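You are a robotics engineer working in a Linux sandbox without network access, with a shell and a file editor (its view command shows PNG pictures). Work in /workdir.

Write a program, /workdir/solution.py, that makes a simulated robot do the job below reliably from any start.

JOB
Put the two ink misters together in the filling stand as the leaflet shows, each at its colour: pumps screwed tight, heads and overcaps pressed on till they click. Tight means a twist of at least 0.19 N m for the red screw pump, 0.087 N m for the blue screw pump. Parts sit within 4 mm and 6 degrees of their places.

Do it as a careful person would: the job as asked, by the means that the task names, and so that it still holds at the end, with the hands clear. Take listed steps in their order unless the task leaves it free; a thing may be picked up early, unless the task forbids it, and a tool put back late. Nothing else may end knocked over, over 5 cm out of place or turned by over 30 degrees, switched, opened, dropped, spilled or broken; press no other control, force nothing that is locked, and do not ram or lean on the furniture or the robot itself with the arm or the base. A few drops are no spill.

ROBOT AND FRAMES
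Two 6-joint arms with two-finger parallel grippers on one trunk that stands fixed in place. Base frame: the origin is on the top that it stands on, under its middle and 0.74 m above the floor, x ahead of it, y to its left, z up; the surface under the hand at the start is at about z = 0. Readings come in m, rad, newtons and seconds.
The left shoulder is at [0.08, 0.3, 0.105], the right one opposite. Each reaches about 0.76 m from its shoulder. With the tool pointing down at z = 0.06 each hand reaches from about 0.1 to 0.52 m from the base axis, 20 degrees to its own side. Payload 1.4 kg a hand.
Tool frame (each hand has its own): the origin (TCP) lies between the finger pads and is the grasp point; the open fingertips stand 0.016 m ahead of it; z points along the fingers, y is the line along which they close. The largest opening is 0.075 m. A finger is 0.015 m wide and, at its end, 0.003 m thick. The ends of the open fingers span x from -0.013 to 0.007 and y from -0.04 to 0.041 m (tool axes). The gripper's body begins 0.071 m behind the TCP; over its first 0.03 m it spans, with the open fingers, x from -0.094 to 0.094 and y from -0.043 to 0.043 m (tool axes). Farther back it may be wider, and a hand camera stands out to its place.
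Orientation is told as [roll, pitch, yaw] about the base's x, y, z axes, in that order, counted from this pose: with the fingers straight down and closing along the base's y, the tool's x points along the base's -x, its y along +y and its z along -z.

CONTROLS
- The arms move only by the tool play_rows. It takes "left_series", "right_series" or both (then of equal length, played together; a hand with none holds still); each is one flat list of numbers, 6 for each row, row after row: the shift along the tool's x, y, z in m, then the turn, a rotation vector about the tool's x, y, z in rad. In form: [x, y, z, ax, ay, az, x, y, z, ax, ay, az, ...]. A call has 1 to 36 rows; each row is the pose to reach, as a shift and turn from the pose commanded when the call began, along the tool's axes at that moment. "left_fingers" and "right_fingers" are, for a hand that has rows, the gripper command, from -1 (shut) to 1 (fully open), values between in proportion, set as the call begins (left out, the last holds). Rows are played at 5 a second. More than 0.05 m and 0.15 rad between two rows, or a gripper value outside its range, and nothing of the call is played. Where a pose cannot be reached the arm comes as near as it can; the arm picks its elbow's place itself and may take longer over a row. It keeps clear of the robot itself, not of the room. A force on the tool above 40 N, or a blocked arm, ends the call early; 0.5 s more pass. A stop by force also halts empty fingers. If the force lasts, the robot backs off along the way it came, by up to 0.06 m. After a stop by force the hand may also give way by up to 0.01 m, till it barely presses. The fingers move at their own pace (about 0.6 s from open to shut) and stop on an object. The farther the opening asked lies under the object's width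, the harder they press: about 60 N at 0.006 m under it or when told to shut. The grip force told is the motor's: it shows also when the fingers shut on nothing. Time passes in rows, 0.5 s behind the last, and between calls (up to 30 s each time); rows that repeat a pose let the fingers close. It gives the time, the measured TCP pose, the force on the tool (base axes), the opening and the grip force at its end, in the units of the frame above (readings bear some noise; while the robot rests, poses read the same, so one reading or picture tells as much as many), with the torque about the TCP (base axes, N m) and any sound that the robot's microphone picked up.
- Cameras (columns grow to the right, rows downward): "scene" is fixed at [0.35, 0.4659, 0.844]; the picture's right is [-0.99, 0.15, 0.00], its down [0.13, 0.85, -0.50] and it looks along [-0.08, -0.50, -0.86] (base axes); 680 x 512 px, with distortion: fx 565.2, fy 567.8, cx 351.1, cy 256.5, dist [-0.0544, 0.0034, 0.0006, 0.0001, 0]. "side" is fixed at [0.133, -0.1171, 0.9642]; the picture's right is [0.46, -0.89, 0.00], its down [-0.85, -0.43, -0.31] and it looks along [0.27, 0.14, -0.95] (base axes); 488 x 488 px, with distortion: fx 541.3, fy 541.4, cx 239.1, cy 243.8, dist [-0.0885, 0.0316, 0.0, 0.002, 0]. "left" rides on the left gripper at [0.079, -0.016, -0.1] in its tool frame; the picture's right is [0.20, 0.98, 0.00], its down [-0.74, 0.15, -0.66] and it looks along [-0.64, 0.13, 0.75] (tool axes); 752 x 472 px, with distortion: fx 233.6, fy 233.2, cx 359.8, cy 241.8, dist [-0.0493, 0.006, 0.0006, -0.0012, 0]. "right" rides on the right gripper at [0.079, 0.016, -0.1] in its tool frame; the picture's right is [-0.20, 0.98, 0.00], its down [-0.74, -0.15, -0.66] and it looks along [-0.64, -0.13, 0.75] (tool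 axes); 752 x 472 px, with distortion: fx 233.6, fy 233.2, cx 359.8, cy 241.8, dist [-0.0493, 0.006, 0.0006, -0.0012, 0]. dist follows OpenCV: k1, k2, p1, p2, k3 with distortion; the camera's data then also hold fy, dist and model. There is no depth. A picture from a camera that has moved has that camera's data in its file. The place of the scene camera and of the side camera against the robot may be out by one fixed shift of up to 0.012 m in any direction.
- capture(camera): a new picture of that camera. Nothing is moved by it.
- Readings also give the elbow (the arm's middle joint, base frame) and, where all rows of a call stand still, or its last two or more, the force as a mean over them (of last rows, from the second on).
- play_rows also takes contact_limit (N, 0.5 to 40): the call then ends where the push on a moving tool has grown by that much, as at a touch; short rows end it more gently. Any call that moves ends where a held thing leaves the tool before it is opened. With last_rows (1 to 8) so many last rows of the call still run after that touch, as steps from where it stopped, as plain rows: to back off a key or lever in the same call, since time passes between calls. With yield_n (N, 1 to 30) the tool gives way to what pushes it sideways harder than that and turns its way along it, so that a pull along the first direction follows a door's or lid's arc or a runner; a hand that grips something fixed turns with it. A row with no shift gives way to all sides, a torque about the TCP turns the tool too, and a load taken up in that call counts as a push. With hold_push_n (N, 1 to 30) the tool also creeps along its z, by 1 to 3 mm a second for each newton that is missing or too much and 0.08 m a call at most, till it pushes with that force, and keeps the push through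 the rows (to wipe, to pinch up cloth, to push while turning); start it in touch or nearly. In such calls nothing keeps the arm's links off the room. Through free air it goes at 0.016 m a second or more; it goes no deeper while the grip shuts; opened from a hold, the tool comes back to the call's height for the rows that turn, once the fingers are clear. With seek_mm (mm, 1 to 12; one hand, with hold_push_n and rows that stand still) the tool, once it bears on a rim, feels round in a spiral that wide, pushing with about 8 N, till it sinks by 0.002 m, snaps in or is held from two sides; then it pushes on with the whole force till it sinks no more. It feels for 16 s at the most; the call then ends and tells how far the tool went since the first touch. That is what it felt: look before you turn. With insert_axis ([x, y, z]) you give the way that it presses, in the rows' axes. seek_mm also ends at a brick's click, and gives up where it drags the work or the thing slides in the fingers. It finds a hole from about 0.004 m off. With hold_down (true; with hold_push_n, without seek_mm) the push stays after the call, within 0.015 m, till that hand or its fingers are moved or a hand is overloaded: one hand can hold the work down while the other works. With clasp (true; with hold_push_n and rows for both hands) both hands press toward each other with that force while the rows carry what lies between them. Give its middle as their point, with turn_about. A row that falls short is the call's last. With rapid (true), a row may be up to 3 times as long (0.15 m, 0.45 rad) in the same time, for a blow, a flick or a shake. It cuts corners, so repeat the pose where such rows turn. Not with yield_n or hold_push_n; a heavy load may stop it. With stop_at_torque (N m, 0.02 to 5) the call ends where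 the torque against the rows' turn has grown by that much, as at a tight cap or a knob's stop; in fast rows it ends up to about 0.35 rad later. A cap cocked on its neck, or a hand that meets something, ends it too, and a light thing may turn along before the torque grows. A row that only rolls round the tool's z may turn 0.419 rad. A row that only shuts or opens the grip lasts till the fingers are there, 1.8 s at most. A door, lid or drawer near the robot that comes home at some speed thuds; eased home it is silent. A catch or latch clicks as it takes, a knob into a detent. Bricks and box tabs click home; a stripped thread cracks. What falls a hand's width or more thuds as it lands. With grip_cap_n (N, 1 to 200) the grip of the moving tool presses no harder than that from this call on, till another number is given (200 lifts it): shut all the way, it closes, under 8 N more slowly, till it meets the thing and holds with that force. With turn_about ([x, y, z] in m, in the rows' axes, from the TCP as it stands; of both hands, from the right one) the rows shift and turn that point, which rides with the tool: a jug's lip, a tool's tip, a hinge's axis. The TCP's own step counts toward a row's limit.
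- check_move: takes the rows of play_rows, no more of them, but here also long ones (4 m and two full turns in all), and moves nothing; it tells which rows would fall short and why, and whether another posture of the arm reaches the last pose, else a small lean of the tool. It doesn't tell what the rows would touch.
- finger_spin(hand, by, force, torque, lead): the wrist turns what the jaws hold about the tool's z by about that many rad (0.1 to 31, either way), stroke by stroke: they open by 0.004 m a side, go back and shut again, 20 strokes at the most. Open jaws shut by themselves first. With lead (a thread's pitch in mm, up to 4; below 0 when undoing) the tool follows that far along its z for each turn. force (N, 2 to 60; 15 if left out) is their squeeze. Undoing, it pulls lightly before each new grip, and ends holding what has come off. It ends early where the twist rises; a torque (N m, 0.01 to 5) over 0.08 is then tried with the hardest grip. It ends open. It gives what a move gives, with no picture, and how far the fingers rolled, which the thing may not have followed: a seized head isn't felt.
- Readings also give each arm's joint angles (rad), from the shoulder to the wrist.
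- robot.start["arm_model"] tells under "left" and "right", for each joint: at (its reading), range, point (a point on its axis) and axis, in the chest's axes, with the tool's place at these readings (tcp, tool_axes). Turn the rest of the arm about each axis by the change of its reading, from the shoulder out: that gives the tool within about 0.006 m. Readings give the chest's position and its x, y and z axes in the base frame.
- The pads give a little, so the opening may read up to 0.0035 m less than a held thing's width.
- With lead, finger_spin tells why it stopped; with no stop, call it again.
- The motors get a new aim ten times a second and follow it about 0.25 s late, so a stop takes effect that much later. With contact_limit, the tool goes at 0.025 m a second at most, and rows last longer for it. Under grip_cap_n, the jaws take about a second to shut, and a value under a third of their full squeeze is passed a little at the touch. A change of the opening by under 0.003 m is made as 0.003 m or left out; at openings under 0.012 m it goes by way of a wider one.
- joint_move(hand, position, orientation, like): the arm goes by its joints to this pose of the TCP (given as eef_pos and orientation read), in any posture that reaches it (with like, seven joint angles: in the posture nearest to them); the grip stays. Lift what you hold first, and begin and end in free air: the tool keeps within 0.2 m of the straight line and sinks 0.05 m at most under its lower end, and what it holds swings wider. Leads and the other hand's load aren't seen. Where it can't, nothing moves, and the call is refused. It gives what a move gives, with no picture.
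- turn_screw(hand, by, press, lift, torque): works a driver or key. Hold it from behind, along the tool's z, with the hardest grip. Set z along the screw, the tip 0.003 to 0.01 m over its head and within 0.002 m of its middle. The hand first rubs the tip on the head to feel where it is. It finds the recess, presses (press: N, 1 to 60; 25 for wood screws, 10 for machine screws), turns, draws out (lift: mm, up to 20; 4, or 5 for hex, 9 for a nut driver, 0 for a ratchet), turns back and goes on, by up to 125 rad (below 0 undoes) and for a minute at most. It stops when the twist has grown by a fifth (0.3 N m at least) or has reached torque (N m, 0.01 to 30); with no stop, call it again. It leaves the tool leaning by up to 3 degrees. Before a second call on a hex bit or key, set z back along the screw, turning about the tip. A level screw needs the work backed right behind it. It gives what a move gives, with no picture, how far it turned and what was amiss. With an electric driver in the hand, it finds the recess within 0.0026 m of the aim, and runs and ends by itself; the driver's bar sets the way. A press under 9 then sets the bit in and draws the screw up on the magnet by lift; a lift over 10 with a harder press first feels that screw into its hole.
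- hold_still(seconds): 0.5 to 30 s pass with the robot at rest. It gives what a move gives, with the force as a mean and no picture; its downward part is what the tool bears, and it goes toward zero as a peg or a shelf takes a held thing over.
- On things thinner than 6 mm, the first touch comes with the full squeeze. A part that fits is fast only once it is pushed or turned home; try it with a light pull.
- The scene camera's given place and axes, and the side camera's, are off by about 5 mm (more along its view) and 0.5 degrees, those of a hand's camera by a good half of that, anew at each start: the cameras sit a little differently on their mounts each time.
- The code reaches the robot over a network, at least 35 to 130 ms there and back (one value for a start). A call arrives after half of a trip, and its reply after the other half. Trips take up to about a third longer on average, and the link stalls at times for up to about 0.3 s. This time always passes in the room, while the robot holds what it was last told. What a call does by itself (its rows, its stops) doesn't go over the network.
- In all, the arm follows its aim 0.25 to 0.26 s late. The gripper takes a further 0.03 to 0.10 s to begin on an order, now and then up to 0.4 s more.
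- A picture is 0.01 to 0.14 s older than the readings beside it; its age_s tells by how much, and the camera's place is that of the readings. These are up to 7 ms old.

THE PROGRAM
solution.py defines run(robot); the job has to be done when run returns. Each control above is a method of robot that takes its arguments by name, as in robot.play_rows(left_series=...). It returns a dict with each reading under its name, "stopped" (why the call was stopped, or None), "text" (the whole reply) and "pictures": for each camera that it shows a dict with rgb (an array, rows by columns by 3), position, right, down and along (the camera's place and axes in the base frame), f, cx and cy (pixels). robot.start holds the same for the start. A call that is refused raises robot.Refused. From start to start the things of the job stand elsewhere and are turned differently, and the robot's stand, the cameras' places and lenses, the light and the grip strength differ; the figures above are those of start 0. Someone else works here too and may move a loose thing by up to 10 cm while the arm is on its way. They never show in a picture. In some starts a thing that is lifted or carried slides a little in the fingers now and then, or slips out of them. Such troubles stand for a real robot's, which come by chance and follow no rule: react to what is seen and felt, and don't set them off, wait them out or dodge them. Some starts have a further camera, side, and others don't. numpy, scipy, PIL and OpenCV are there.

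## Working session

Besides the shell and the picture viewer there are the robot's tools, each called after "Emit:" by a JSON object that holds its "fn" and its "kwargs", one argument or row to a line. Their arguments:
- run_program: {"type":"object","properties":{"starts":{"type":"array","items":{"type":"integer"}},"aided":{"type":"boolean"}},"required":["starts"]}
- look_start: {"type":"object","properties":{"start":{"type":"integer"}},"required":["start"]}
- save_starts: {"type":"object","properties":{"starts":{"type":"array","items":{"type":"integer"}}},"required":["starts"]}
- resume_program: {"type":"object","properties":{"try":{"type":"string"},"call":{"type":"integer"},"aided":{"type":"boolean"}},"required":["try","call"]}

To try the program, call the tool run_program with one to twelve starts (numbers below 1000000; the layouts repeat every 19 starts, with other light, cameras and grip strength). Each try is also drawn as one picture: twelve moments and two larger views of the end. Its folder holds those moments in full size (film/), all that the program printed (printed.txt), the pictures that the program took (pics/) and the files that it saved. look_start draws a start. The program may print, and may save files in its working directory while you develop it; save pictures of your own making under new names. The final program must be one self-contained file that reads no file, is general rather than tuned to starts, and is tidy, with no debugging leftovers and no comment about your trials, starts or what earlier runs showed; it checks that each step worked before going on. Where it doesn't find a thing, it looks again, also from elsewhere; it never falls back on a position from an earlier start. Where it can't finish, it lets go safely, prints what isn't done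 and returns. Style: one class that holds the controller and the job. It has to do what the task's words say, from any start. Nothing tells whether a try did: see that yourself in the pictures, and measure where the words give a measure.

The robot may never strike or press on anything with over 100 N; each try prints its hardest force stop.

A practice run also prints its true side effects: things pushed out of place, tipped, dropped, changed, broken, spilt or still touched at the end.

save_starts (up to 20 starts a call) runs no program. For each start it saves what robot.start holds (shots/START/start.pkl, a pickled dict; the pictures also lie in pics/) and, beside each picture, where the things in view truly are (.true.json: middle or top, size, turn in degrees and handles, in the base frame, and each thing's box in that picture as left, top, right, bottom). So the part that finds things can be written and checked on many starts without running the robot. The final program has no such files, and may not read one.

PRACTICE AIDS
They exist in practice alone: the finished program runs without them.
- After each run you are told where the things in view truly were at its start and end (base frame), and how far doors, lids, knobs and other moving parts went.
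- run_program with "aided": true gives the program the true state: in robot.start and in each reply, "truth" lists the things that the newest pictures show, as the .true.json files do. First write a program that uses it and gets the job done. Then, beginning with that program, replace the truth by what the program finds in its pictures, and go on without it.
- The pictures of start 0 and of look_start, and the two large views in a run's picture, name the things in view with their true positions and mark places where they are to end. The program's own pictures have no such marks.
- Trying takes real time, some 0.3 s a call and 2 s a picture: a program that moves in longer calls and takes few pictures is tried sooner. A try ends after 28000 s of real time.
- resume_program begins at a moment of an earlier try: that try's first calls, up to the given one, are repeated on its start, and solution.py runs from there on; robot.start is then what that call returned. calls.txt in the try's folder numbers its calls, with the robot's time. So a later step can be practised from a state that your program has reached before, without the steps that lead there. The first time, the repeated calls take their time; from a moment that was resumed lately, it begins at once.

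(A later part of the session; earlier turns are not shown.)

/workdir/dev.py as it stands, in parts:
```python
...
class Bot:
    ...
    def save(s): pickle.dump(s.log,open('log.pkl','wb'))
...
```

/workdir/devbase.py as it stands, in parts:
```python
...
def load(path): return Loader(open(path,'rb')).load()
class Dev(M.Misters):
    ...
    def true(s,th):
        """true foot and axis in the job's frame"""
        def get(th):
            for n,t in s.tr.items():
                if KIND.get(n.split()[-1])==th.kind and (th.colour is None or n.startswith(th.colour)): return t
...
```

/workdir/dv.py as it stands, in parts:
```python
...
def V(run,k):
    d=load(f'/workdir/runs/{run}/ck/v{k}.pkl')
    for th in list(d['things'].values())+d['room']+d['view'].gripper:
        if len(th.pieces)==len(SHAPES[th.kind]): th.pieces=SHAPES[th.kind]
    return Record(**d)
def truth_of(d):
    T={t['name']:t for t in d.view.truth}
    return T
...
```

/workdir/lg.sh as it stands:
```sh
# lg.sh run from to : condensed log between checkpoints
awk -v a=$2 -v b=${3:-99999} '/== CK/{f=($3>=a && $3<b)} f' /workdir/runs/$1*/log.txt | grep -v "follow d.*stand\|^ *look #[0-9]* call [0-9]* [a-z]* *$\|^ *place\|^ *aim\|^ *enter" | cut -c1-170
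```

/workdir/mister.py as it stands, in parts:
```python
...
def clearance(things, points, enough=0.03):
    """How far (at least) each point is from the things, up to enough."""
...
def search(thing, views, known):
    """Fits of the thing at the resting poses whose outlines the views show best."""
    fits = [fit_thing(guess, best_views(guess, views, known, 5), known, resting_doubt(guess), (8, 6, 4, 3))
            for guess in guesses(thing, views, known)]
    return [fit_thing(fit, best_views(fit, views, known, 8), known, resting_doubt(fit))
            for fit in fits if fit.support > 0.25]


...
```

```bash
cd /workdir && cat > /tmp/lf.py <<'E'
import sys,glob,re
sys.path.insert(0,'/workdir')
from devbase import *
for run,name in (('056_start36','mister leaflet'),('056_start34','pump rack')):
    last=None
    for k in sorted(int(re.search(r'v(\d+)',p.split('/')[-1])[1]) for p in glob.glob('/workdir/runs/%s/ck/v*.pkl'%run)):
        try: d=load('/workdir/runs/%s/ck/v%d.pkl'%(run,k))
        except Exception as e: print(k,e); break
        v=d['view']
        for t in v.truth or []:
            if t['name']==name:
                c=(tuple(t['centre']),t['yaw'],t['tilt'])
                if c!=last: print(run,k,v.n,c, 'prev seen', globals().get('pv')); last=c
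                pv=v.n
E
sh py /tmp/lf.py
```

```text
056_start36 1 7 ((0.575, 0.05, 0.133), -90.0, 0) prev seen None
056_start36 66 195 ((0.577, 0.049, 0.133), -90.0, 0) prev seen 193
056_start34 1 7 ((0.425, -0.24, 0.045), -90.0, 0) prev seen 694
056_start34 48 146 ((0.426, -0.24, 0.045), -89.0, 0) prev seen 143
```

```bash
cd /workdir && sh lg.sh 056_start36 160 228 | cut -c1-190; echo ------; sh lg.sh 056_start34 130 150 | head -30
```

```text
== CK 160 t=446 real 399 red bottle
== CK 160 t=446 real 399 blue bottle
pick blue_bottle
 grip 161 right 0.05 p [ 264.9 -369.5  163.6] l2 F [ 0.3 -0.9 -0.4] Mz 0.02 op 49.9 g0
 fly 162 left . p [265.4 347.7 165.4] l10 F [-1.7 -1.3 -1.7] Mz -0.02 op 50.3 g0
 fly 163 right . p [383.6  11.  128.6] l20 F [0.  0.8 1.4] Mz 0.02 op 49.9 g0
 follow d [-1.1  0.6  0. ] sup 0.86 blue bottle [385.8  10.3   8. ] t0.0 TRUE [386.2   9.7   8. ] t0 y-164
 glide 165 err [ 0.4 -2.3 -9.2] p [384.3   8.3 108.5] l19 F [2.9 2.3 1.3] Mz 0.04 op 49.9 g0
 follow d [0. 0. 0.] sup 0.87 blue bottle [385.8  10.3   8. ] t0.0 TRUE [386.2   9.7   8. ] t0 y-164
 glide 169 err [-0.9  1.  -1.7] p [383.9  10.6  68.2] l20 F [-0.2  1.   1. ] Mz 0.01 op 49.9 g0
 follow d [ 0.1  0.1 -0. ] sup 0.83 blue bottle [385.9  10.4   8. ] t0.0 TRUE [386.2   9.7   8. ] t0 y-164
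 grip 171 right 0 20 p [384.6  10.3  67.1] l20 F [-1.1 -0.2  1.7] Mz -0.03 op 33.1 g16
 glide 173 err [-0.4 -0.5  0.1] p [384.2   9.8 124.9] l20 F [-1.7 -1.7 -0.5] Mz 0.0 op 33.1 g16
== CK 173 t=481 real 420 blue bottle
put
 fly 174 right . p [217.9  70.  121. ] l19 F [0.1 2.1 0. ] Mz -0.05 op 33.1 g16
   look #60 call 175 right  ['red head']
   hold sup 0.77 /91 blue bottle [218.7  69.9  61.7] t1.3 TRUE [219.8  72.   62. ] t2 y-114
   glide 176 err [2.1 0.3 2.5] p [215.8  73.3 105.7] l21 F [1.  3.4 1.1] Mz 0.0 op 33.1 g16
   hold sup 0.78 /93 blue bottle [214.3  75.   42.8] t0.7 TRUE [214.4  75.7  43. ] t1 y-113
  swing 181 right [18.7  0.2 56.1] 0.01276 p [212.8  72.9  87.7] l19 F [-1.1 -0.6 -1.1] Mz 0.0 op 33.1 g16
 glide 183 err [-0.3  0.4  1.3] p [212.5  73.3  71.5] l18 F [ 0.  -0.2  3.7] Mz 0.0 op 33.1 g16
 push 184 right . 3 p [212.6  73.1  71. ] l18 F [ 0.1 -1.8  4.3] Mz 0.0 op 33.1 g16
 push 185 right . 0 p [213.7  73.   71.7] l18 F [-0.8 -1.9 -1.1] Mz 0.06 op 33.1 g16
 release
  grip 186 right 0.05 p [213.9  73.   71.9] l18 F [-0.8 -2.3 -0.6] Mz 0.02 op 49.9 g0
  glide 187 err [-0.5  0.1  0.6] p [213.4  73.  126.8] l19 F [-1.6 -3.  -1.4] Mz -0.02 op 49.9 g0
 inspect sup 0.73/80 blue bottle [214.   72.7  12. ] t0.0 TRUE [214.2  73.   12. ] t0 y-113 
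== CK 188 t=519 real 449 blue bottle
look_at [417.5  11.4  42. ]
 fly 189 right . p [393.1 -34.3 161.4] l33 F [1.8 1.5 1.1] Mz -0.02 op 49.9 g0
look_at [523.5  84.5  83.9]
 fly 191 right . p [ 266.7 -368.4  167.2] l2 F [ 0.5 -0.4 -0.2] Mz -0.02 op 49.9 g0
 fly 192 left . p [513.   95.7 145.7] l34 F [-3.9  1.4 -2.3] Mz -0.04 op 50.3 g0
look_at [525.5  84.8  83.8]
 fly 194 left . p [520.3  90.2 150.1] l35 F [-3.7  1.5 -2. ] Mz 0.03 op 50.3 g0
 look #66 call 195 left UNGAUGED 
sweep
 fly 196 left . p [289.3 283.8 168. ] l10 F [ 2.9 -1.1  0.4] Mz -0.01 op 50.3 g0
 look #67 call 197 left  ['red head']
 fly 198 left . p [274.2 275.2 180.4] l13 F [ 1.6 -0.2  1.2] Mz 0.01 op 50.3 g0
 fly 200 left . p [219.3 229.5 175.5] l13 F [0.5 0.1 1.4] Mz 0.01 op 50.3 g0
 fly 202 left . p [210.1 126.6 167.4] l8 F [-0.9  1.9 -1.3] Mz -0.01 op 50.3 g0
 fly 204 left . p [274.6 127.4 179. ] l19 F [-1.6 -0.1 -1.4] Mz 0.04 op 50.3 g0
 fly 206 left . p [354.1 191.6 162. ] l15 F [-2.4  1.6 -1.1] Mz 0.02 op 50.3 g0
 fly 208 left . p [354.8 272.5 177.3] l22 F [1.9 0.3 1.3] Mz -0.05 op 50.3 g0
 fly 210 left . p [264.2 326.6 167.8] l10 F [0.7 0.5 0.8] Mz -0.08 op 50.3 g0
 fly 212 left . p [269.8 347.6 168.7] l10 F [ 1.6 -0.1  0.8] Mz 0.0 op 50.3 g0
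 fly 213 right . p [ 278.5 -310.   164.9] l2 F [-1.4 -0.8 -2.5] Mz 0.01 op 49.9 g0
 fly 215 right . p [ 272.9 -297.3  171. ] l4 F [ 0.9 -0.5  0.6] Mz 0.02 op 49.9 g0
 fly 217 right . p [ 220.6 -263.4  169.4] l5 F [1.  0.1 0.7] Mz 0.0 op 49.9 g0
 fly 219 right . p [ 224.  -169.9  162.2] l3 F [-0.9 -0.6 -1.9] Mz 0.02 op 49.9 g0
 fly 221 right . p [ 281.  -166.3  171. ] l11 F [-1.6  0.5 -1.5] Mz -0.04 op 49.9 g0
 fly 223 right . p [ 360.6 -222.1  161.8] l12 F [-2.1 -0.3 -1.6] Mz -0.06 op 49.9 g0
 fly 225 right . p [ 352.5 -293.8  168. ] l13 F [ 2.2 -0.5  0.3] Mz 0.0 op 49.9 g0
 fly 227 right . p [ 260.  -347.2  166.4] l3 F [1.6 0.5 1.6] Mz 0.05 op 49.9 g0
found red head [ 273.2 -133.8    8. ] t0.0 TRUE [ 273.2 -134.     8.5] t0 y155
------
== CK 130 t=324 real 313 blue bottle
== CK 130 t=324 real 313 red pump
pick red_pump
 grip 131 right 0.035 p [ 255.1 -361.3  164.2] l6 F [ 0.2  0.2 -0.1] Mz -0.05 op 35.0 g0
 fly 132 left . p [257.  360.1 166.6] l1 F [ 1.6 -0.5  0.9] Mz 0.0 op 50.4 g0
 fly 133 right . p [ 408.8 -270.4  188.3] l29 F [-1.9 -1.1 -0.5] Mz 0.01 op 35.0 g0
 follow d [-0.1  0.3  0. ] sup 0.87 red pump [ 420.5 -272.7   82. ] t0.0 TRUE [ 420.2 -272.7   82.5] t0 y-90
 glide 135 err [ 3.6 -0.5  2.9] p [ 419.7 -271.8  139.1] l31 F [0.1 0.2 0.2] Mz 0.03 op 35.0 g0
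 follow d [-0.  -0.2  0. ] sup 0.86 red pump [ 420.4 -272.9   82. ] t0.0 TRUE [ 420.2 -272.7   82.5] t0 y-90
 glide 140 err [ 0.4  0.7 -2. ] p [ 416.5 -272.5   99.8] l30 F [-0.2  0.9  1. ] Mz -0.02 op 35.0 g0
 follow d [ 0.  -0.1  0. ] sup 0.82 red pump [ 420.5 -273.    82. ] t0.0 TRUE [ 420.2 -272.7   82.5] t0 y-90
 grip 142 right 0 18 p [ 416.7 -272.8   98.2] l30 F [0.3 0.7 1.1] Mz -0.03 op 26.4 g16
 glide 144 err [ 0.7 -0.2  0.2] p [ 417.4 -273.   186.5] l30 F [-2.2 -0.1 -2.1] Mz 0.0 op 26.4 g15
== CK 144 t=364 real 334 red pump
put
 fly 145 right . p [326.   40.  190.2] l28 F [1.6 2.3 2.1] Mz -0.07 op 26.4 g15
   hold SLID [-1.3 -0.  -0.2] [-0.1 -0.2 -0. ] sup 0.86 /39 red pump [328.5  43.  173.5] t1.7 TRUE [328.7  42.9 174.5] t2 y-41
   follow d [-0.1 -0.1  0. ] sup 0.91 red bottle [326.9  43.6  12. ] t0.0 TRUE [327.2  44.3  12. ] t0 y-103
   glide 147 err [ 3.2 -0.   1. ] p [326.4  39.5 184.1] l31 F [2.1 2.5 2.6] Mz 0.04 op 26.4 g15
   hold SLID [ 1.  -0.3  0.5] [-0.   0.2  0. ] sup 0.86 /40 red pump [325.2  43.7 167.3] t0.5 TRUE [325.2  44.3 167.5] t0 y-41
   follow d [0.1 0.  0. ] sup 0.91 red bottle [327.   43.6  12. ] t0.0 TRUE [327.2  44.3  12. ] t0 y-103
  swing 152 right [36.   0.2 71.1] 0.01533 p [324.1  42.1 168.2] l28 F [-1.1 -0.9 -0.1] Mz 0.01 op 26.4 g15
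   hold SLID [0.4 0.2 1. ] [0.  0.2 0. ] sup 0.86 /40 red pump [326.6  45.4 150.8] t1.8 TRUE [326.7  44.9 150.5] t2 y-41
   follow d [-0.1 -0.   0. ] sup 0.90 red bottle [326.9  43.6  12. ] t0.0 TRUE [327.2  44.3  12. ] t0 y-103
   glide 155 err [0.4 2.1 8. ] p [324.3  41.9 129.2] l32 F [0.7 1.6 2.1] Mz -0.01 op 26.4 g15
   hold SLID [-0.6  0.  -0.9] [ 0.  -0.1 -0. ] sup 0.82 /28 red pump [325.9  41.7  99.4] t0.1 TRUE [325.2  41.3  99.5] t0 y-41
   follow d [0.  0.5 0. ] sup 0.89 red bottle [326.9  44.1  12. ] t0.1 TRUE [327.5  45.   12. ] t1 y-109
   glide 160 err [1.9 1.4 2.3] p [325.9  42.1 122.8] l31 F [ 0.2 -0.3 -2. ] Mz -0.02 op 26.4 g15
   hold sup 0.83 /28 red pump [326.2  44.4 101.8] t0.6 TRUE [326.5  44.1 102.5] t1 y-40
   follow d [0.3 0.5 0. ] sup 0.91 red bottle [327.2  44.6  12. ] t0.1 TRUE [327.2  45.3  12. ] t0 y-109
```

```bash
cd /workdir && sh lg.sh 056_start36 38 160 | cut -c1-170 | grep -v "glide\|hold sup\|push\|grip " ; cat src/40_seeing.py
```

```text
== CK 38 t=51 real 105 red bottle
pick red_bottle
 fly 40 right . p [427.8  61.7 123.7] l29 F [1.9 0.5 1.2] Mz 0.0 op 49.9 g0
 follow d [ 0.  -0.3  0. ] sup 0.88 red bottle [427.9  67.9   8. ] t0.0 TRUE [428.2  68.2   8. ] t0 y14
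 follow d [-0.1 -0.1  0. ] sup 0.86 red bottle [427.8  67.8   8. ] t0.0 TRUE [428.2  68.2   8. ] t0 y14
 follow d [0.3 0.5 0. ] sup 0.83 red bottle [428.1  68.3   8. ] t0.0 TRUE [428.2  68.2   8. ] t0 y14
 follow d [-0.1 -0.1  0. ] sup 0.83 red bottle [428.   68.2   8. ] t0.0 TRUE [428.2  68.2   8. ] t0 y14
 follow d [ 0.1 -0.   0. ] sup 0.82 red bottle [428.1  68.1   8.1] t0.0 TRUE [428.2  68.2   8. ] t0 y14
 DROP ('bottle', 'red') lift 0.73 p [424.4  65.3 113.7] l30 F [-2.3 -3.2 -1.8] Mz -0.03 op 33.1 g16
!!  dropped
recover
 release
== CK 57 t=122 real 148 red bottle
look_at [426.3  68.4 117.6]
 fly 59 right . p [425.   65.7 162.8] l34 F [ 1.1  2.  -0.2] Mz -0.02 op 49.9 g0
 look #23 call 60 right  ['red bottle']
look_at [426.3  68.4 117.6]
 fly 61 right . p [ 261.8 -368.3  163.9] l1 F [1.5 0.4 1.2] Mz -0.04 op 49.9 g0
 fly 62 left . p [411.5  76.6 170. ] l33 F [-2.1  1.2 -1.8] Mz 0.0 op 74.9 g0
look_at [426.3  68.4 117.6]
 fly 64 left . p [421.6  76.2 173.7] l34 F [-2.9  0.9 -1.7] Mz 0.05 op 74.9 g0
found red bottle [416.5  24.9  25. ] t90.0 TRUE [476.2  20.8  26. ] t90 y-140
pick red_bottle
 fly 67 left . p [450.3 -19.2  90.4] l21 F [0.2 0.3 0.1] Mz 0.0 op 49.9 g0
 look #26 call 68 left UNGAUGED 
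 follow d [-9.6 -4.6  0. ] sup 0.05 0.82 red bottle [406.9  20.3  25. ] t90.0 TRUE [476.2  20.8  26. ] t90 y-140
!!  things have moved
recover
== CK 68 t=151 real 176 red bottle
pick red_bottle
 fly 70 left . p [442.4 -21.   95.3] l21 F [0.8 0.4 0.8] Mz -0.01 op 49.9 g0
 look #27 call 71 left  ['blue bottle', 'red pump', 'blue pump', 'red head']
 follow d [ 1.3  3.9 -0. ] sup 0.78 red bottle [408.2  24.3  25. ] t90.0 TRUE [476.2  20.8  26. ] t90 y-140
!!  things have moved
recover
== CK 71 t=164 real 191 red bottle
look_at [387.9  10.2  71.7]
 fly 72 left . p [358.1   9.9 153.8] l33 F [ 1.9 -2.1  1.2] Mz -0.05 op 49.9 g0
look_at [387.9  10.2  71.7]
 fly 74 left . p [270.8 352.1 167.1] l9 F [1.6 0.6 0.9] Mz 0.02 op 49.9 g0
 fly 75 right . p [370.4 -24.9 158.5] l34 F [-1.4 -0.9 -1.9] Mz -0.02 op 49.9 g0
look_at [386.9   9.7  71.7]
 fly 77 right . p [357.7 -10.9 159.2] l34 F [-0.2 -1.9 -0.7] Mz 0.01 op 49.9 g0
found blue bottle [386.9   9.7   8. ] t0.0 TRUE [387.2  10.2   8. ] t0 y-166
look_at [ 380.4 -232.9   94.2]
 fly 79 right . p [ 372.  -231.8  148.4] l33 F [0.6 1.3 1. ] Mz -0.02 op 49.9 g0
look_at [ 380.4 -232.9   94.2]
 fly 81 right . p [ 374.  -238.5  146.8] l34 F [-1.   0.1 -1.1] Mz -0.07 op 49.9 g0
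found red pump [ 380.5 -232.9   82. ] t0.0 TRUE [ 380.2 -232.8   82.5] t0 y-90
look_at [ 380.  -166.7   94.2]
 fly 83 right . p [ 377.4 -157.6  150.1] l18 F [-3.  -2.2 -2.2] Mz -0.04 op 49.9 g0
found blue pump [ 380.  -166.7   82. ] t0.0 TRUE [ 380.2 -166.8   82.5] t0 y-90
found red head [415.6   9.8  35.6] t20.9 TRUE [ 273.2 -133.8    8.5] t0 y155
pick red_bottle
 fly 86 right . p [444.6 -23.7  73. ] l8 F [ 4.4  1.4 -0.3] Mz 0.06 op 42.1 g0
 follow d [7.8 0.7 0. ] sup 0.03 0.73 red bottle [416.1  25.   25. ] t90.0 TRUE [476.2  20.8  26. ] t90 y-140
!!  things have moved
recover
== CK 87 t=216 real 241 red bottle
pick red_bottle
 fly 89 right . p [ 261.5 -365.7  164.6] l1 F [1.2 0.3 1.7] Mz -0.04 op 42.1 g0
 fly 90 left . p [452.7 -10.   74.1] l28 F [ 3.3 -1.5  0.7] Mz -0.03 op 49.9 g0
 follow d [ 1.  -0.4  0. ] sup 0.79 red bottle [417.   24.6  25. ] t90.0 TRUE [476.2  20.8  26. ] t90 y-140
 follow d [ 0.6 -0.3  0. ] sup 0.79 red bottle [417.6  24.3  25. ] t90.0 TRUE [476.2  20.8  26. ] t90 y-140
 follow d [-0.5 -0.2  0. ] sup 0.76 red bottle [417.2  24.1  25. ] t90.0 TRUE [476.2  20.8  26. ] t90 y-140
 follow d [ 0.2 -0.   0. ] sup 0.74 red bottle [417.3  24.1  25. ] t90.0 TRUE [476.2  20.8  26. ] t90 y-140
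== CK 103 t=267 real 278 red bottle
put
 set_aside
  fly 104 left . p [226.4 277.4  88. ] l30 F [ 0.1 -1.   0.3] Mz 0.02 op 33.1 g16
  release
== CK 112 t=302 real 315 red bottle
look_at [221.  286.3  26.7]
 fly 113 left . p [201.  287.5 156.2] l16 F [-2.  -0.3 -1.4] Mz 0.04 op 42.1 g0
 look #42 call 114 left  ['red bottle']
look_at [226.4 284.4  25. ]
 fly 115 left . p [179.4 310.7 150.7] l34 F [ 0.7 -0.3  1.2] Mz 0.04 op 42.1 g0
found red bottle [226.2 220.5  25. ] t90.0 TRUE [183.2 262.5  25.8] t91 y1
pick red_bottle
 nudge red_bottle
  fly 118 left . p [230.1 326.8  73.8] l26 F [-0.2  1.5  0.2] Mz 0.0 op 0.4 g0
  follow d [0.  0.1 0. ] sup 0.90 red bottle [226.3 220.6  25. ] t90.0 TRUE [183.2 262.5  25.8] t91 y1
== CK 126 t=352 real 339 red bottle
look_at [226.1 284.3  25. ]
 fly 127 left . p [212.3 287.4 160.4] l17 F [0.1 1.5 0.8] Mz 0.0 op 0.4 g0
 look #45 call 128 left  ['red bottle']
look_at [226.5 244.4  25. ]
 fly 129 left . p [264.6 347.2 165.4] l9 F [-1.6 -1.5 -1.8] Mz -0.02 op 0.4 g0
 fly 130 right . p [199.5 190.4 150.2] l33 F [ 0.4 -3.9 -2.2] Mz 0.03 op 42.1 g0
found red bottle [226.2 180.8  25. ] t90.0 TRUE [183.2 222.5  25.8] t91 y1
pick red_bottle
 fly 133 right . p [ 268.2 -369.5  164.3] l3 F [1.3 0.5 0.7] Mz -0.01 op 42.1 g0
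 fly 134 left . p [229.8 239.2  91.5] l31 F [0.3 0.5 1.4] Mz 0.0 op 50.3 g0
 follow d [ 0.2  0.4 -0. ] sup 0.89 red bottle [226.4 181.2  25. ] t90.0 TRUE [183.2 222.5  25.8] t91 y1
 follow d [ 0.3 -0.1 -0. ] sup 0.88 red bottle [226.6 181.1  25. ] t90.0 TRUE [183.2 222.5  25.8] t91 y1
 follow d [ 0.1  0.1 -0. ] sup 0.80 red bottle [226.8 181.2  25. ] t90.0 TRUE [183.2 222.5  25.8] t91 y1
== CK 143 t=397 real 365 red bottle
put
 fly 144 left . p [305.7  75.7 129.3] l59 F [0.7 0.  0.6] Mz 0.04 op 34.3 g16
   hold SLID [ 1.4  0.8 -0.2] [-0.4  0.1  0.2] sup 0.82 /92 red bottle [305.1  74.6  67.1] t1.1 TRUE [307.7  73.8  66. ] t2 y165
  swing 153 left [51.7  0.8 32.2] 0.01366 p [305.6  69.1  95.4] l59 F [-1.   0.9  1.1] Mz 0.0 op 34.3 g16
 release
 inspect sup 0.83/107 red bottle [303.8  66.8  12. ] t0.0 TRUE [304.2  66.7  12. ] t0 y165 
# ---------------------------------------------------------------- finding things by their outlines

TINTS = {"red": np.float32([0.55, -1, 0.45]), "blue": np.float32([0, -1, 1]), "wood": np.float32([0.35, 0.3, -0.65])}
# In pixels: how far inside its true outline a tint seems to end, and the reaches of a wide search for edges.
EDGE_BIAS, WIDE = 0.3, (9, 6, 4, 3, 2)


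def tinge(rgb, tint):
    """How strongly colours show a tint; above 0.2 they are of it."""
    return rgb @ TINTS[tint] / (rgb.mean(-1) + 12)


def glancing(piece, points, eye):
    """Which points lie on the far rim of an end that is seen so flatly that it loses its tint in the shade."""
    sights, offsets = unit(eye - points), points - piece.centre
    ends = np.sign(offsets[:, 2]) * (np.abs(offsets[:, 2]) > np.ptp(piece.points[:, 2]) / 2 - 0.0013)
    return (0 < ends * sights[:, 2]) & (ends * sights[:, 2] < 0.55) & ((offsets * sights)[:, :2].sum(1) < -0.002)


def outline(view, thing, others):
    """Points on the thing's visible colour edges (in its own frame), with their tints and outward normals. A bottle
    is known by its top; only from close behind its foot is it known by its lower body."""
    eye, found = (view.t - thing.t) @ thing.r, []
    behind = thing.kind == "bottle" and eye[2] < 0 and np.linalg.norm(eye) < 0.15
    shaded = behind or thing.kind != "bottle" and np.linalg.norm(middle_of(thing) - view.tool[0]) < 0.028
    for piece in thing.pieces:
        c = (piece.points - eye) @ thing.r.T @ view.r
        if piece.edged == behind or c[:, 2].min() < 0.015:
            continue
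        flat = c[:, :2] / c[:, 2:] * view.lens[0, 0]
        ring = cv2.convexHull(flat.astype(np.float32), returnPoints=False)[:, 0]
        ring = np.r_[ring, ring[0]]
        sides = np.diff(flat[ring], axis=0)
        marks = np.r_[0, np.cumsum(np.linalg.norm(sides, axis=1))]
        if cv2.contourArea(flat[ring].astype(np.float32)) < 1.4 * marks[-1]:
            continue
        wanted = np.arange(0.5, marks[-1], max(2.0, marks[-1] / 60))
        points = np.stack([np.interp(wanted, marks, piece.points[ring, i]) for i in range(3)], 1)
        outward = unit(sides[np.searchsorted(marks, wanted) - 1])[:, ::-1] * [1, -1]
        kept = ~(shaded & glancing(piece, points, eye))
        found.append((points[kept], outward[kept], np.full(kept.sum(), id(piece))))
    if not found:
        return None
    points, outward, pieces = map(np.concatenate, zip(*found))
    c = (points - eye) @ thing.r.T @ view.r
    pixels, pixel = to_pixels(view, c), np.c_[outward, 0 * c[:, 0]] * c[:, 2:] / view.lens[0, 0]
    good = ((pixels > 6) & (pixels < np.array(view.rgb.shape[1::-1]) - 7)).all(1) & (np.abs(c[:, 0]) < 2 * c[:, 2])
    if good.sum() < 6:
        return None
    inner, outer = (cast([thing] + others + view.gripper, view.t, unit(c + k * pixel) @ view.r.T) for k in (-1, 3))
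    white = inner.tints == ""
    good &= (inner.pieces == pieces) & (outer.depths > np.linalg.norm(c, axis=1) - 0.012)
    good &= np.where(white, outer.tints == thing.colour, outer.tints != inner.tints)
    normals = unit(to_pixels(view, c + pixel[:, [1, 0, 2]] * [1, -1, 0]) - pixels)[:, ::-1] * [-1, 1]
    normals[white] *= -1
    tints = np.where(white, outer.tints, inner.tints)
    return Record(view=view, points=points[good], normals=normals[good], tints=tints[good]) if good.sum() >= 6 else None


def find_edges(edge, pixels, reach):
    """How far along each normal (pixels) the tint ends; NaN where it doesn't."""
    offsets = np.arange(-reach - 2.5, reach + 2.6, 0.5)
    rgb = sample(edge.view.smooth, pixels[:, None] + edge.normals[:, None] * offsets[:, None]).astype(np.float32)
    signal = np.einsum("nkc,nc->nk", rgb, np.array([TINTS[tint] for tint in edge.tints]))
    share = signal / (rgb.mean(-1) + 12)
    drop = signal[:, 3:-7] + signal[:, 4:-6] - signal[:, 6:-4] - signal[:, 7:-3]
    crossing = (share[:, 1:-9] > 0.2) & (share[:, 9:-1] < 0.55 * share[:, 1:-9])
    k = (drop * crossing / (1 + (offsets[5:-5] / reach) ** 2)).argmax(1)
    near = np.clip(k[:, None] + np.arange(-3, 4), 0, drop.shape[1] - 1)
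    weights = np.take_along_axis(drop, near, 1)
    weights = np.maximum(weights - 0.5 * weights.max(1, keepdims=True), 1e-9)
    return np.where(crossing.any(1), (offsets[5:-5][near] * weights).sum(1) / weights.sum(1) + EDGE_BIAS, np.nan)


def fit_thing(thing, views, others, doubt, reaches=(5, 3, 2)):
    """A copy of the thing with its outline drawn onto the edges in the views. doubt is the covariance of its pose;
    the copy's support is the share of the expected edges that were found."""
    fit, stiffness, misses = Record(**vars(thing)), np.linalg.inv(doubt), []
    for k, reach in enumerate(reaches):
        if k % 2 == 0:
            edges = [edge for edge in (outline(view, fit, others) for view in views) if edge]
        for edge in edges:
            pixels = project(edge.view, edge.points @ fit.r.T + fit.t)
            edge.target = (pixels * edge.normals).sum(1) + find_edges(edge, pixels, reach)
        for _ in range(2):
            information, pull = stiffness.copy(), -stiffness @ np.r_[fit.t - thing.t, turn_of(fit.r @ thing.r.T)]
            misses = []
            for edge in edges:
                view, lever = edge.view, edge.points @ fit.r.T
                along = (project(view, lever + fit.t + 1e-5 * np.eye(4, 3)[:, None]) * edge.normals).sum(-1)
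                slope, miss = (along[:3] - along[3]).T / 1e-5, np.nan_to_num(edge.target - along[3], nan=99)
                j = np.c_[slope, np.cross(lever, slope), edge.normals, np.ones(len(miss))]
                weights = (1 + (1.5 * miss / reach) ** 2) ** -2
                h, g = j.T @ (j * weights[:, None]), j.T @ (weights * miss)
                own = np.linalg.inv(h[6:, 6:] + np.diag([view.slack ** -2 if views[1:] else 10.0] * 2 + [10.0]))
                information += h[:6, :6] - h[:6, 6:] @ own @ h[6:, :6]
                pull += g[:6] - h[:6, 6:] @ own @ g[6:]
                misses += list(miss - j[:, 6:] @ own @ g[6:] / 2)
            step = np.linalg.solve(information, pull)
            fit.t, fit.r = fit.t + step[:3], turn(step[3:]) @ fit.r
    fit.expected, fit.sightings = len(misses), len(edges)
    fit.support = np.exp(-np.square(misses) / 2).sum() / (len(misses) + 4)
    return fit


def resting_doubt(thing, shift=0.006):
    """The covariance of a resting thing's pose."""
    upright = abs(thing.r[2, 2]) > 0.7 and thing.kind != "stand"
    sink, tilt = (0.001, 0.05) if aslant(thing) else (0.00005, 0.002 if thing.seated else 0.0005)
    return np.diag([shift, shift, sink, tilt, tilt, 0.01 if upright else 20 * shift]) ** 2


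def pivoted(doubt, lever):
    """A pose's covariance, from that of a point that lies by lever away from its origin."""
    shift = np.eye(6)
    shift[:3, 3:] = np.cross(np.eye(3), lever)
    return shift @ doubt @ shift.T


def favoured(fit, freer):
    """The freer of two fits only if the views clearly favour it."""
    return freer if freer.support > fit.support + 0.1 else fit


def blobs(views, tint, known):
    """The patches of a tint that the known things don't explain, as (eye, directions, angular radii) of each view."""
    found = []
    for view in views:
        mask = tinge(view.smooth.astype(np.float32), tint) > 0.2
        explained = np.zeros_like(mask)
        explained[mask] = cast(known + view.gripper, view.t, rays(view, np.argwhere(mask)[:, ::-1])).tints == tint
        _, _, stats, centres = cv2.connectedComponentsWithStats((mask & ~grow(explained, 2)).astype(np.uint8))
        big = np.flatnonzero(stats[1:, 4] >= 12) + 1
        directions = rays(view, centres[big])
        sizes = np.sqrt(stats[big, 4] / np.pi * (directions @ view.r[:, 2]) ** 3) / view.lens[0, 0]
        found += [(view.t, directions, sizes)] * bool(len(big))
    return found


def guesses(thing, views, known):
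    """The resting poses of the thing that most views agree on."""
    pieces = [piece for piece in thing.pieces if piece.tint in ("ink", "red", "blue")]
    seen = {tint: blobs(views, tint, known) for tint in {tint_of(thing, piece) for piece in pieces}}
    for tilt, height, turns in RESTS[thing.kind]:
        hangs = thing.kind == "pump" and not tilt
        floors = [RACK_Z] if hangs else [MAT_Z] if thing.kind == "stand" else [0, MAT_Z, 0.014, STAND_Z, RACK_Z]
        ts, rs, feet = [np.zeros((0, 3))], [], []
        spins = about(2, np.arange(turns) * 2 * np.pi / turns)
        for r, piece, floor in product(spins @ about(1, tilt), pieces[:2], floors):
            for eye, directions, _ in seen[tint_of(thing, piece)]:
                rise = floor + height + r[2] @ piece.centre - eye[2]
                ts.append(eye + directions * rise / np.minimum(directions[:, 2:], -1e-3) - r @ piece.centre)
                rs += [r] * len(directions)
                feet += [MAT_Z if hangs else floor] * len(directions)
        ts, rs = np.concatenate(ts), np.reshape(rs, (-1, 3, 3))
        middles = ts + rs @ pieces[0].centre
        good = (clearance(known, np.c_[middles[:, :2], np.array(feet) - 0.001], 0.001) < 0)
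        good &= (clearance(known, middles, 0.001) > 0) & (np.abs(middles[:, :2] - [0.35, 0]) < [0.3, 0.62]).all(1)
        ts, rs = ts[good], rs[good]
        votes = np.zeros(len(ts))
        for piece in pieces:
            for eye, directions, sizes in seen[tint_of(thing, piece)]:
                ways = ts + rs @ piece.centre - eye
                far = np.linalg.norm(ways, axis=1, keepdims=True)
                aside = (far ** 2 - (ways @ directions.T) ** 2) / (0.002 + 0.4 * piece.girth) ** 2
                votes += np.exp(-aside - (np.log(sizes * far / piece.girth + 0.1) / 0.45) ** 2).max(1)
        for _ in range(5 if turns == 1 else 12):
            if not len(votes) or votes.max() < 0.02:
                break
            k = votes.argmax()
            votes[(np.linalg.norm(ts - ts[k], axis=1) < 0.008) & (np.abs(rs - rs[k]).max((1, 2)) < 0.2)] = 0
            yield make_thing(thing.kind, thing.colour, ts[k], rs[k])


def best_views(thing, views, others, count):
    edges = [edge for edge in (outline(view, thing, others) for view in views) if edge]
    edges.sort(key=lambda edge: -len(edge.points) / np.linalg.norm(edge.view.t - thing.t) / edge.view.slack)
    return [edge.view for edge in edges[:count]]


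def leaning(fit, views, known):
    """A part fitted anew, free to lean and to rise."""
    if fit.kind == "stand" or fit.sightings < 2:
        return fit
    doubt = pivoted(np.diag([0.004] * 3 + [0.2] * 3) ** 2, middle_of(fit) - fit.t)
    return fit_thing(fit, best_views(fit, views, known, 8), known, doubt, (8, 6, 5, 4, 3, 2))


def search(thing, views, known):
    """Fits of the thing at the resting poses whose outlines the views show best."""
    fits = [fit_thing(guess, best_views(guess, views, known, 5), known, resting_doubt(guess), (8, 6, 4, 3))
            for guess in guesses(thing, views, known)]
    return [fit_thing(fit, best_views(fit, views, known, 8), known, resting_doubt(fit))
            for fit in fits if fit.support > 0.25]


def best_fit(fits):
    return max(fits, key=lambda fit: fit.support, default=None)


def find_board(views):
    """The middle of the grey board."""
    xs, ys = np.arange(0, 0.7, 0.004), np.arange(-0.75, 0.75, 0.004)
    cells = np.stack(np.broadcast_arrays(xs[:, None], ys, MAT_Z), -1)
    votes, counts = np.zeros(cells.shape[:2]), np.full(cells.shape[:2], 0.5)
    for view in views:
        pixels = project(view, cells)
        rgb = sample(view.smooth, pixels).astype(np.float32)
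        seen = (rgb.max(-1) > 0) & (pixels[..., 1] < view.lens[1, 2]) & ((cells - view.t) @ view.r[:, 2] > 0.05)
        votes += seen * np.where(tinge(rgb, "wood") > 0.12, -1, 1)
        counts += seen
    cover = cv2.boxFilter(votes / counts, -1, (211, 85), borderType=cv2.BORDER_CONSTANT)
    i, j = np.unravel_index(cover.argmax(), cover.shape)
    return np.array([xs[i], ys[j], 0])


def hollowness(thing, views, others):
    """Evidence (-2 to 2) that the foot of a cap or head is its open end: in its weakest colour, a hollow is much darker
    than the rim round it."""
    part, (inside, rim, limit), evidence = PARTS[thing.kind], HOLLOWS[thing.kind], 0.0
    face = (about(2, np.arange(16) * np.pi / 8)[:, 0] * np.r_[inside, rim][:, None, None] * part.width).reshape(-1, 3)
    for sign, height in ((1, 0), (-1, part.length)):
        points, votes, weights = (face + height * UP) @ thing.r.T + thing.t, 0.0, 0.0
        for view in views:
            far, facing = np.linalg.norm(points - view.t, axis=1), sign * unit(points[0] - view.t) @ thing.r[:, 2]
            size, rgb = facing * part.width / far[0] * view.lens[0, 0], sample(view.smooth, project(view, points))
            if (facing > 0.4 and size > 9 and rgb.max(1).min() > 0
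                    and (cast(others + view.gripper, view.t, unit(points - view.t)).depths > far).all()):
                weakest, weight = rgb.min(1) + 2.0, min(size / (0.4 * part.width * 1000 + 5), 1.5) ** 2
                ratio = np.percentile(weakest[:-16], 12) / np.median(weakest[-16:])
                votes, weights = votes + weight * np.clip(np.log(limit / ratio) / 0.5, -1, 1), weights + weight
        evidence += sign * votes / max(weights, 1)
    return evidence
```

```bash
cd /workdir && cat src/20_view.py; sed -n 110,153p src/30_shapes.py; cat dv.py; python3 - <<'E'
import json,glob
p=sorted(glob.glob('/workdir/shots/*/pics/*scene*.true.json'))[0]
for t in json.load(open(p)):
    if 'leaf' in t['name'] or 'board' in t['name']: print(t)
E
```

```text
# ---------------------------------------------------------------- pictures

def make_view(picture):
    fx, fy = picture["f"], picture.get("fy", picture["f"])
    lens = np.array([[fx, 0, picture["cx"]], [0, fy, picture["cy"]], [0, 0, 1.0]])
    rgb = np.ascontiguousarray(picture["rgb"])
    return Record(rgb=rgb, smooth=blur(rgb, 0.7), t=np.array(picture["position"], float),
                  r=nearest_rotation(np.array([picture["right"], picture["down"], picture["along"]]).T),
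                  lens=lens, dist=np.array(picture.get("dist", np.zeros(5)), float))


def to_pixels(view, c):
    z = np.maximum(c[..., 2], 1e-3)
    x, y = c[..., 0] / z, c[..., 1] / z
    k1, k2, p1, p2, k3 = view.dist
    s = np.minimum(x * x + y * y, 4.5)
    gain = 1 + s * (k1 + s * (k2 + s * k3))
    u = x * gain + 2 * p1 * x * y + p2 * (s + 2 * np.minimum(x * x, 4.5))
    v = y * gain + 2 * p2 * x * y + p1 * (s + 2 * np.minimum(y * y, 4.5))
    return np.stack([view.lens[0, 0] * u + view.lens[0, 2], view.lens[1, 1] * v + view.lens[1, 2]], -1)


def project(view, points):
    return to_pixels(view, (points - view.t) @ view.r)


def rays(view, pixels):
    """Directions of the lines of sight through pixels."""
    pixels = np.asarray(pixels, float).reshape(-1, 1, 2)
    if not len(pixels):
        return np.zeros((0, 3))
    xy = cv2.undistortPointsIter(pixels, view.lens, view.dist, None, None, (3, 30, 1e-6))[:, 0]
    return unit(np.c_[xy, np.ones(len(xy))]) @ view.r.T


def at_height(view, directions, z):
    return view.t + directions * ((z - view.t[2]) / np.minimum(directions[:, 2], -1e-3))[:, None]


def sample(image, pixels):
    """The image's values at sub-pixel places, zero outside."""
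    flat = np.clip(pixels.reshape(-1, 2), -9, 9999).astype(np.float32)
    padded = np.vstack([flat, np.zeros((1000 - len(flat) % 1000, 2), np.float32)]).reshape(-1, 1000, 2)
    values = cv2.remap(image, padded, None, cv2.INTER_LINEAR, borderMode=cv2.BORDER_CONSTANT)
    return values.reshape(-1, *image.shape[2:])[:len(flat)].reshape(pixels.shape[:-1] + image.shape[2:])


def blur(image, sigma):
    return cv2.GaussianBlur(image, (0, 0), sigma)


def grow(mask, pixels):
    return cv2.dilate(mask.astype(np.uint8), np.ones((2 * pixels + 1,) * 2, np.uint8)) > 0


# ---------------------------------------------------------------- the board's grid as a gauge

def grid_lines(view):
    """The strength of thin bright lines on plain grey ground, and where that ground is."""
    rgb = view.rgb.astype(np.float32)
    tone = np.log(blur(rgb, 1.5) + 4)
    grey = np.log(rgb @ np.float32([0.3, 0.5, 0.2]) + 4)
    smooth = blur(grey, 1.5)
    plain = ((np.abs(tone[..., 0] - tone[..., 1] + 0.03) < 0.16) & (np.abs(tone[..., 2] - tone[..., 1] + 0.04) < 0.2)
             & (tone[..., 1] > 3.3) & (np.hypot(cv2.Sobel(smooth, -1, 1, 0), cv2.Sobel(smooth, -1, 0, 1)) < 0.24))
    plain = (~grow(~plain, 4)).astype(np.float32)
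    plain[:3], plain[-3:], plain[:, :3], plain[:, -3:] = 0, 0, 0, 0
    return (blur(grey, 0.8) - blur(grey, 2.5)) * plain, plain


def search_grid(view, lines, plain, span, yaw_span):
    """Turns and lifts the view till the lines it sees are evenly spaced, then shifts it onto the nearest ones."""
    noise = np.sqrt(blur(lines ** 2, 15) / np.maximum(blur(plain, 15), 0.05))
    directions = rays(view, np.argwhere((lines > 1.6 * noise) & (plain > 0))[:, ::-1])
    directions = directions[np.linalg.norm(at_height(view, directions, MAT_Z) - view.t, axis=1) < 0.4]
    if len(directions) < 200:
        return 0.0
    directions = directions[::len(directions) // 2000 + 1].astype(np.float32)

    def waves(tries):
        d = (about(2, tries[:, 2]) @ turn(tries[:, :3] * [1, 1, 0])).astype(np.float32) @ directions.T
        scale = ((MAT_Z - view.t[2]) * (1 + tries[:, 3]) * 2 * np.pi / GRID).astype(np.float32)
        phase = d[:, :2] / np.minimum(d[:, 2:], -1e-3) * scale[:, None, None]
        return np.cos(phase).mean(2) + 1j * np.sin(phase).mean(2)

    def best_of(tries):
        found = np.concatenate([waves(tries[i:i + 200]) for i in range(0, len(tries), 200)])
        k = np.sqrt(np.abs(found)).sum(1).argmax()
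        return tries[k], found[k]

    tilts, yaws = (np.arange(-np.ceil(s / 0.025), np.ceil(s / 0.025) + 1) * 0.025 for s in (span, yaw_span))
    best, wave = best_of(np.array(np.meshgrid(tilts, tilts, yaws, [-0.04, 0, 0.04])).reshape(4, -1).T)
    for step in (0.012, 0.012, 0.006, 0.006, 0.003):
        best, wave = best_of(best + np.array(np.meshgrid(*[[-step, 0, step]] * 4)).reshape(4, -1).T)
    view.r = about(2, best[2]) @ turn(best[:3] * [1, 1, 0]) @ view.r
    view.t = view.t + np.r_[wrap(-np.angle(wave) * GRID / 2 / np.pi - view.t[:2], GRID), (view.t[2] - MAT_Z) * best[3]]
    return np.abs(wave).min() * np.sqrt(len(directions))


def fit_grid(view, lines, plain, spread):
    """Refines the view's pose on the grid's lines. Returns the information matrix, or None if too few are seen."""
    nodes = np.array(np.meshgrid(np.arange(-19, 20), np.arange(-19, 20), [0])).reshape(3, -1).T
    nodes = (nodes + np.round(view.t / GRID) * [1, 1, 0]) * GRID + MAT_Z * UP
    ways = np.repeat(np.eye(3)[:2], len(nodes), 0)
    middles = np.vstack([nodes, nodes]) + ways * GRID / 2
    seen = ((sample(plain, project(view, middles)) > 0.5) & ((middles - view.t) @ view.r[:, 2] > 0.03)
            & (np.linalg.norm(middles - view.t, axis=1) < 0.45))
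    middles, ways = middles[seen], ways[seen]
    if len(middles) < 12:
        return None
    t0, r0, stiffness = view.t, view.r, np.linalg.inv(spread)
    for reach in (5, 3, 2):
        along = project(view, middles[:, None] + ways[:, None] * np.linspace(-0.009, 0.009, 19)[:, None])
        length = np.linalg.norm(along[:, -1] - along[:, 0], axis=1)
        normals = unit(along[:, -1] - along[:, 0])[:, ::-1] * [-1, 1]
        offsets = np.arange(-reach - 0.5, reach + 0.51, 0.5)
        probes = along[:, :, None] + normals[:, None, None] * offsets[:, None]
        profile = sample(lines, probes).mean(1)
        k = profile[:, 1:-1].argmax(1) + 1
        before, peak, after = (profile[np.arange(len(k)), k + i] for i in (-1, 0, 1))
        found = offsets[k] + np.clip((before - after) / np.minimum(before - 2 * peak + after, -1e-9), -2, 2) / 4
        target = (along[:, 9] * normals).sum(1) + found
        good = (peak > 0.003) & (peak >= before) & (peak >= after) & (length > 7)
        good &= sample(plain, probes).mean((1, 2)) > 0.7
        trust = good * np.clip(peak / 0.012, 0, 1) ** 2 * np.clip(length / 20, 0, 1) / 0.35 ** 2
        for _ in range(4):
            c = (middles - view.t) @ view.r
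            pixels = to_pixels(view, c)
            miss = target - (pixels * normals).sum(1)
            slope = np.stack([((to_pixels(view, c + 1e-5 * e) - pixels) * normals).sum(1) / 1e-5
                              for e in np.eye(3)], 1) @ view.r.T
            j = np.c_[-slope, np.cross(slope, middles - view.t)]
            weights = trust / (1 + (4 * miss / reach) ** 2) ** 2
            information = j.T @ (j * weights[:, None])
            drift = np.r_[view.t - t0, turn_of(view.r @ r0.T)]
            step = np.linalg.solve(information + stiffness, j.T @ (weights * miss) - stiffness @ drift)
            view.t, view.r = view.t + step[:3], turn(step[3:]) @ view.r
    if (good & (np.abs(miss) < 0.6)).sum() < max(12, 0.62 * good.sum()):
        view.t, view.r = t0, r0
        return None
    return information


def camera_pose(arm, shot):
    """Where a hand's camera truly is for the joint readings of a shot, and how that depends on the arm's errors."""
    e = arm.errors
    p, r, points, axes = true_chain(arm, shot.q, shot.play)
    t = p + apply(r, shot.mount_t + e[30:33])
    joints = jacobian(t, points, axes)
    j = np.zeros(np.shape(t)[:-1] + (6, 36))
    j[..., :6] = np.eye(6)
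    j[..., :3, 3:6] = -np.cross(np.eye(3), (t - e[:3])[..., None, :])
    for k, factor in enumerate((np.ones(6), gravity_torques(arm, shot.q), shot.play, shot.q - arm.at)):
        j[..., 6 * k + 6:6 * k + 12] = joints * factor[..., None, :]
    j[..., :3, 30:33] = j[..., 3:, 33:] = r
    return t, r @ turn(e[33:]) @ shot.mount_r, j


def calibrate(arm, rounds=3):
    """Fits the arm's errors to all its shots. The frame of the job is that of the board's grid."""
    shots = Record(**{key: np.array([vars(shot)[key] for shot in arm.shots]) for key in vars(arm.shots[0])})
    weights = np.linalg.inv(np.linalg.inv(shots.information + np.eye(6)) + POSE_NOISE)
    for _ in range(rounds):
        t, r, j = camera_pose(arm, shots)
        miss = np.c_[shots.t - t, turn_of(shots.r @ inverse(r))]
        trust = weights / (1 + (miss * apply(weights, miss)).sum(1) / 40)[:, None, None]
        arm.spread = np.linalg.inv((inverse(j) @ trust @ j).sum(0) + np.diag(ERROR_SPREAD ** -2))
        arm.errors = arm.errors + arm.spread @ (apply(inverse(j) @ trust, miss).sum(0)
                                                - (arm.errors - ERROR_MEAN) / ERROR_SPREAD ** 2)


def gauge(view, spread):
    """Sets the view's pose by the grid, given its covariance. Returns the information matrix, or None."""
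    t, r, doubt = view.t, view.r, np.sqrt(np.diag(spread))
    lines, plain = grid_lines(view)
    information = fit_grid(view, lines, plain, spread) if doubt[:3].max() < 0.003 else None
    if information is None and search_grid(view, lines, plain, 2.5 * doubt[3:5].max(), min(2.5 * doubt[5], 0.78)) > 6:
        information = fit_grid(view, lines, plain, spread + 25 * POSE_NOISE)
    if information is not None:
        miss = np.r_[view.t - t, turn_of(view.r @ r.T)]
        if miss @ np.linalg.solve(spread + np.linalg.inv(information + np.eye(6)), miss) < 40:
            return information
    view.t, view.r = t, r
    return None




def middle_of(thing):
    return thing.t + thing.r @ np.mean([piece.centre for piece in thing.pieces if piece.edged], 0)


def tint_of(thing, piece):
    return thing.colour if piece.tint == "ink" else piece.tint


def cast(things, origin, directions):
    """For each line of sight: how far it runs, and the piece and the tint that it meets."""
    depth = np.full(len(directions), np.inf)
    pieces, tints = np.zeros(len(directions), int), np.full(len(directions), "", "U4")
    for thing in things:
        o, d = (origin - thing.t) @ thing.r, directions @ thing.r
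        for piece in thing.pieces:
            way = piece.centre - o
            near = np.flatnonzero(way @ way - np.maximum(d @ way, 0) ** 2 < piece.radius ** 2)
            if len(near):
                rate = d[near] @ piece.planes[:, :3].T
                reach = -(piece.planes @ np.r_[o, 1]) / np.where(np.abs(rate) < 1e-9, 1e-9, rate)
                enter = np.where(rate < 0, reach, 0).max(1)
                hit = (enter < np.minimum(np.where(rate >= 0, reach, 9).min(1), depth[near])) & (enter > 0)
                near = near[hit]
                depth[near], pieces[near], tints[near] = enter[hit], id(piece), tint_of(thing, piece) or ""
    return Record(depths=depth, pieces=pieces, tints=tints)


def clearance(things, points, enough=0.03):
    """How far (at least) each point is from the things, up to enough."""
    flat = points.reshape(-1, 3)
    gaps = np.full(len(flat), enough)
    for thing in things:
        corners = np.vstack([piece.points for piece in thing.pieces]) @ thing.r.T + thing.t
        near = np.flatnonzero(((flat > corners.min(0) - enough) & (flat < corners.max(0) + enough)).all(1))
        local = (flat[near] - thing.t) @ thing.r
        for piece in thing.pieces:
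            close = ((local > piece.points.min(0) - enough) & (local < piece.points.max(0) + enough)).all(1)
            gap = (local[close] @ piece.planes[:, :3].T + piece.planes[:, 3]).max(1)
            gaps[near[close]] = np.minimum(gaps[near[close]], gap)
    return gaps.reshape(points.shape[:-1])


from devbase import *
import pv
from show import sheet,tag,bright
from pv import draw,crop,true_things
def V(run,k):
    d=load(f'/workdir/runs/{run}/ck/v{k}.pkl')
    for th in list(d['things'].values())+d['room']+d['view'].gripper:
        if len(th.pieces)==len(SHAPES[th.kind]): th.pieces=SHAPES[th.kind]
    return Record(**d)
def truth_of(d):
    T={t['name']:t for t in d.view.truth}
    return T
def TT(d,W):
    return true_things({t['name']:t for t in d.view.truth},W)
import re
def calls(run):
    return {int(m[2]):int(m[1]) for m in re.finditer(r'look #(\d+) call (\d+)',open(f'/workdir/runs/{run}/log.txt').read())}
def near(run,c):
    N=calls(run); return V(run,N[min(N,key=lambda k:(abs(k-c),k))])
def posed(d,key):
    th=d.things[key]
    if d.held and d.held.thing is th: th=carried(carried and d.held,*d.view.tool)
    return th,[t for t in d.things.values() if t is not d.things[key] and t.t is not None]Traceback (most recent call last):
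  File "<stdin>", line 4, in <module>
TypeError: string indices must be integers, not 'str'
```

```bash
cd /workdir && cat > /tmp/lf2.py <<'E'
import sys,glob,re
sys.path.insert(0,'/workdir')
from dv import *
run='056_start36'
for k in (65,66):
    d=V(run,k); T=truth_of(d)
    print(T['mister leaflet']); print(T.get('mister project board')); print('board est',d.room[1].t*1000)
    p,r=d.view.tool; print(p*1000, r)
    o=d.view.opening
    f=FINGER_CLOUD+[0,o/2,0]
    cloud=np.vstack([HAND_CLOUD,f,f*[1,-1,1]])
    pts=cloud@r.T+p
    g=clearance([d.room[1]],pts,0.1); i=g.argmin(); print('gap',g[i]*1000,cloud[i]*1000,pts[i]*1000)
st=d.things['stand',None].t; print(st*1000,T.get('filling stand'))
ims=[V(run,k).view.rgb for k in (26,27,65,66)]
from PIL import Image
Image.fromarray(np.vstack([np.hstack(ims[:2]),np.hstack(ims[2:])])).save('/workdir/view/a.png')
E
sh py /tmp/lf2.py
```

```text
{'name': 'mister leaflet', 'centre': [0.575, 0.05, 0.133], 'size': [0.42, 0.193, 0.265], 'yaw': -90.0, 'tilt': 0, 'foot_top_z': [0.0, 0.265]}
{'name': 'mister project board', 'centre': [0.305, 0.05, 0.004], 'size': [0.84, 0.34, 0.008], 'yaw': -90.0, 'tilt': 0, 'foot_top_z': [0.0, 0.008]}
board est [312.  42.   0.]
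[514.81  96.65 146.14] [[-0.72  0.5   0.49]
 [ 0.42  0.87 -0.27]
 [-0.56  0.01 -0.83]]
gap 34.08196869566377 [-7.   28.15 16.  ] [541.69 113.78 137.1 ]
{'name': 'mister leaflet', 'centre': [0.577, 0.049, 0.133], 'size': [0.42, 0.193, 0.265], 'yaw': -90.0, 'tilt': 0, 'foot_top_z': [0.0, 0.265]}
{'name': 'mister project board', 'centre': [0.305, 0.05, 0.004], 'size': [0.84, 0.34, 0.008], 'yaw': -90.0, 'tilt': 0, 'foot_top_z': [0.0, 0.008]}
board est [312.  42.   0.]
[520.29  90.24 150.06] [[-0.41  0.86  0.31]
 [ 0.71  0.51 -0.49]
 [-0.57  0.02 -0.82]]
gap 28.02594411122486 [ 7.   28.15 16.  ] [546.57 101.79 133.52]
[260.21  79.05   7.99] {'name': 'filling stand', 'centre': [0.255, 0.089, 0.023], 'size': [0.17, 0.08, 0.03], 'yaw': 176.0, 'tilt': 0, 'foot_top_z': [0.008, 0.038]}
```

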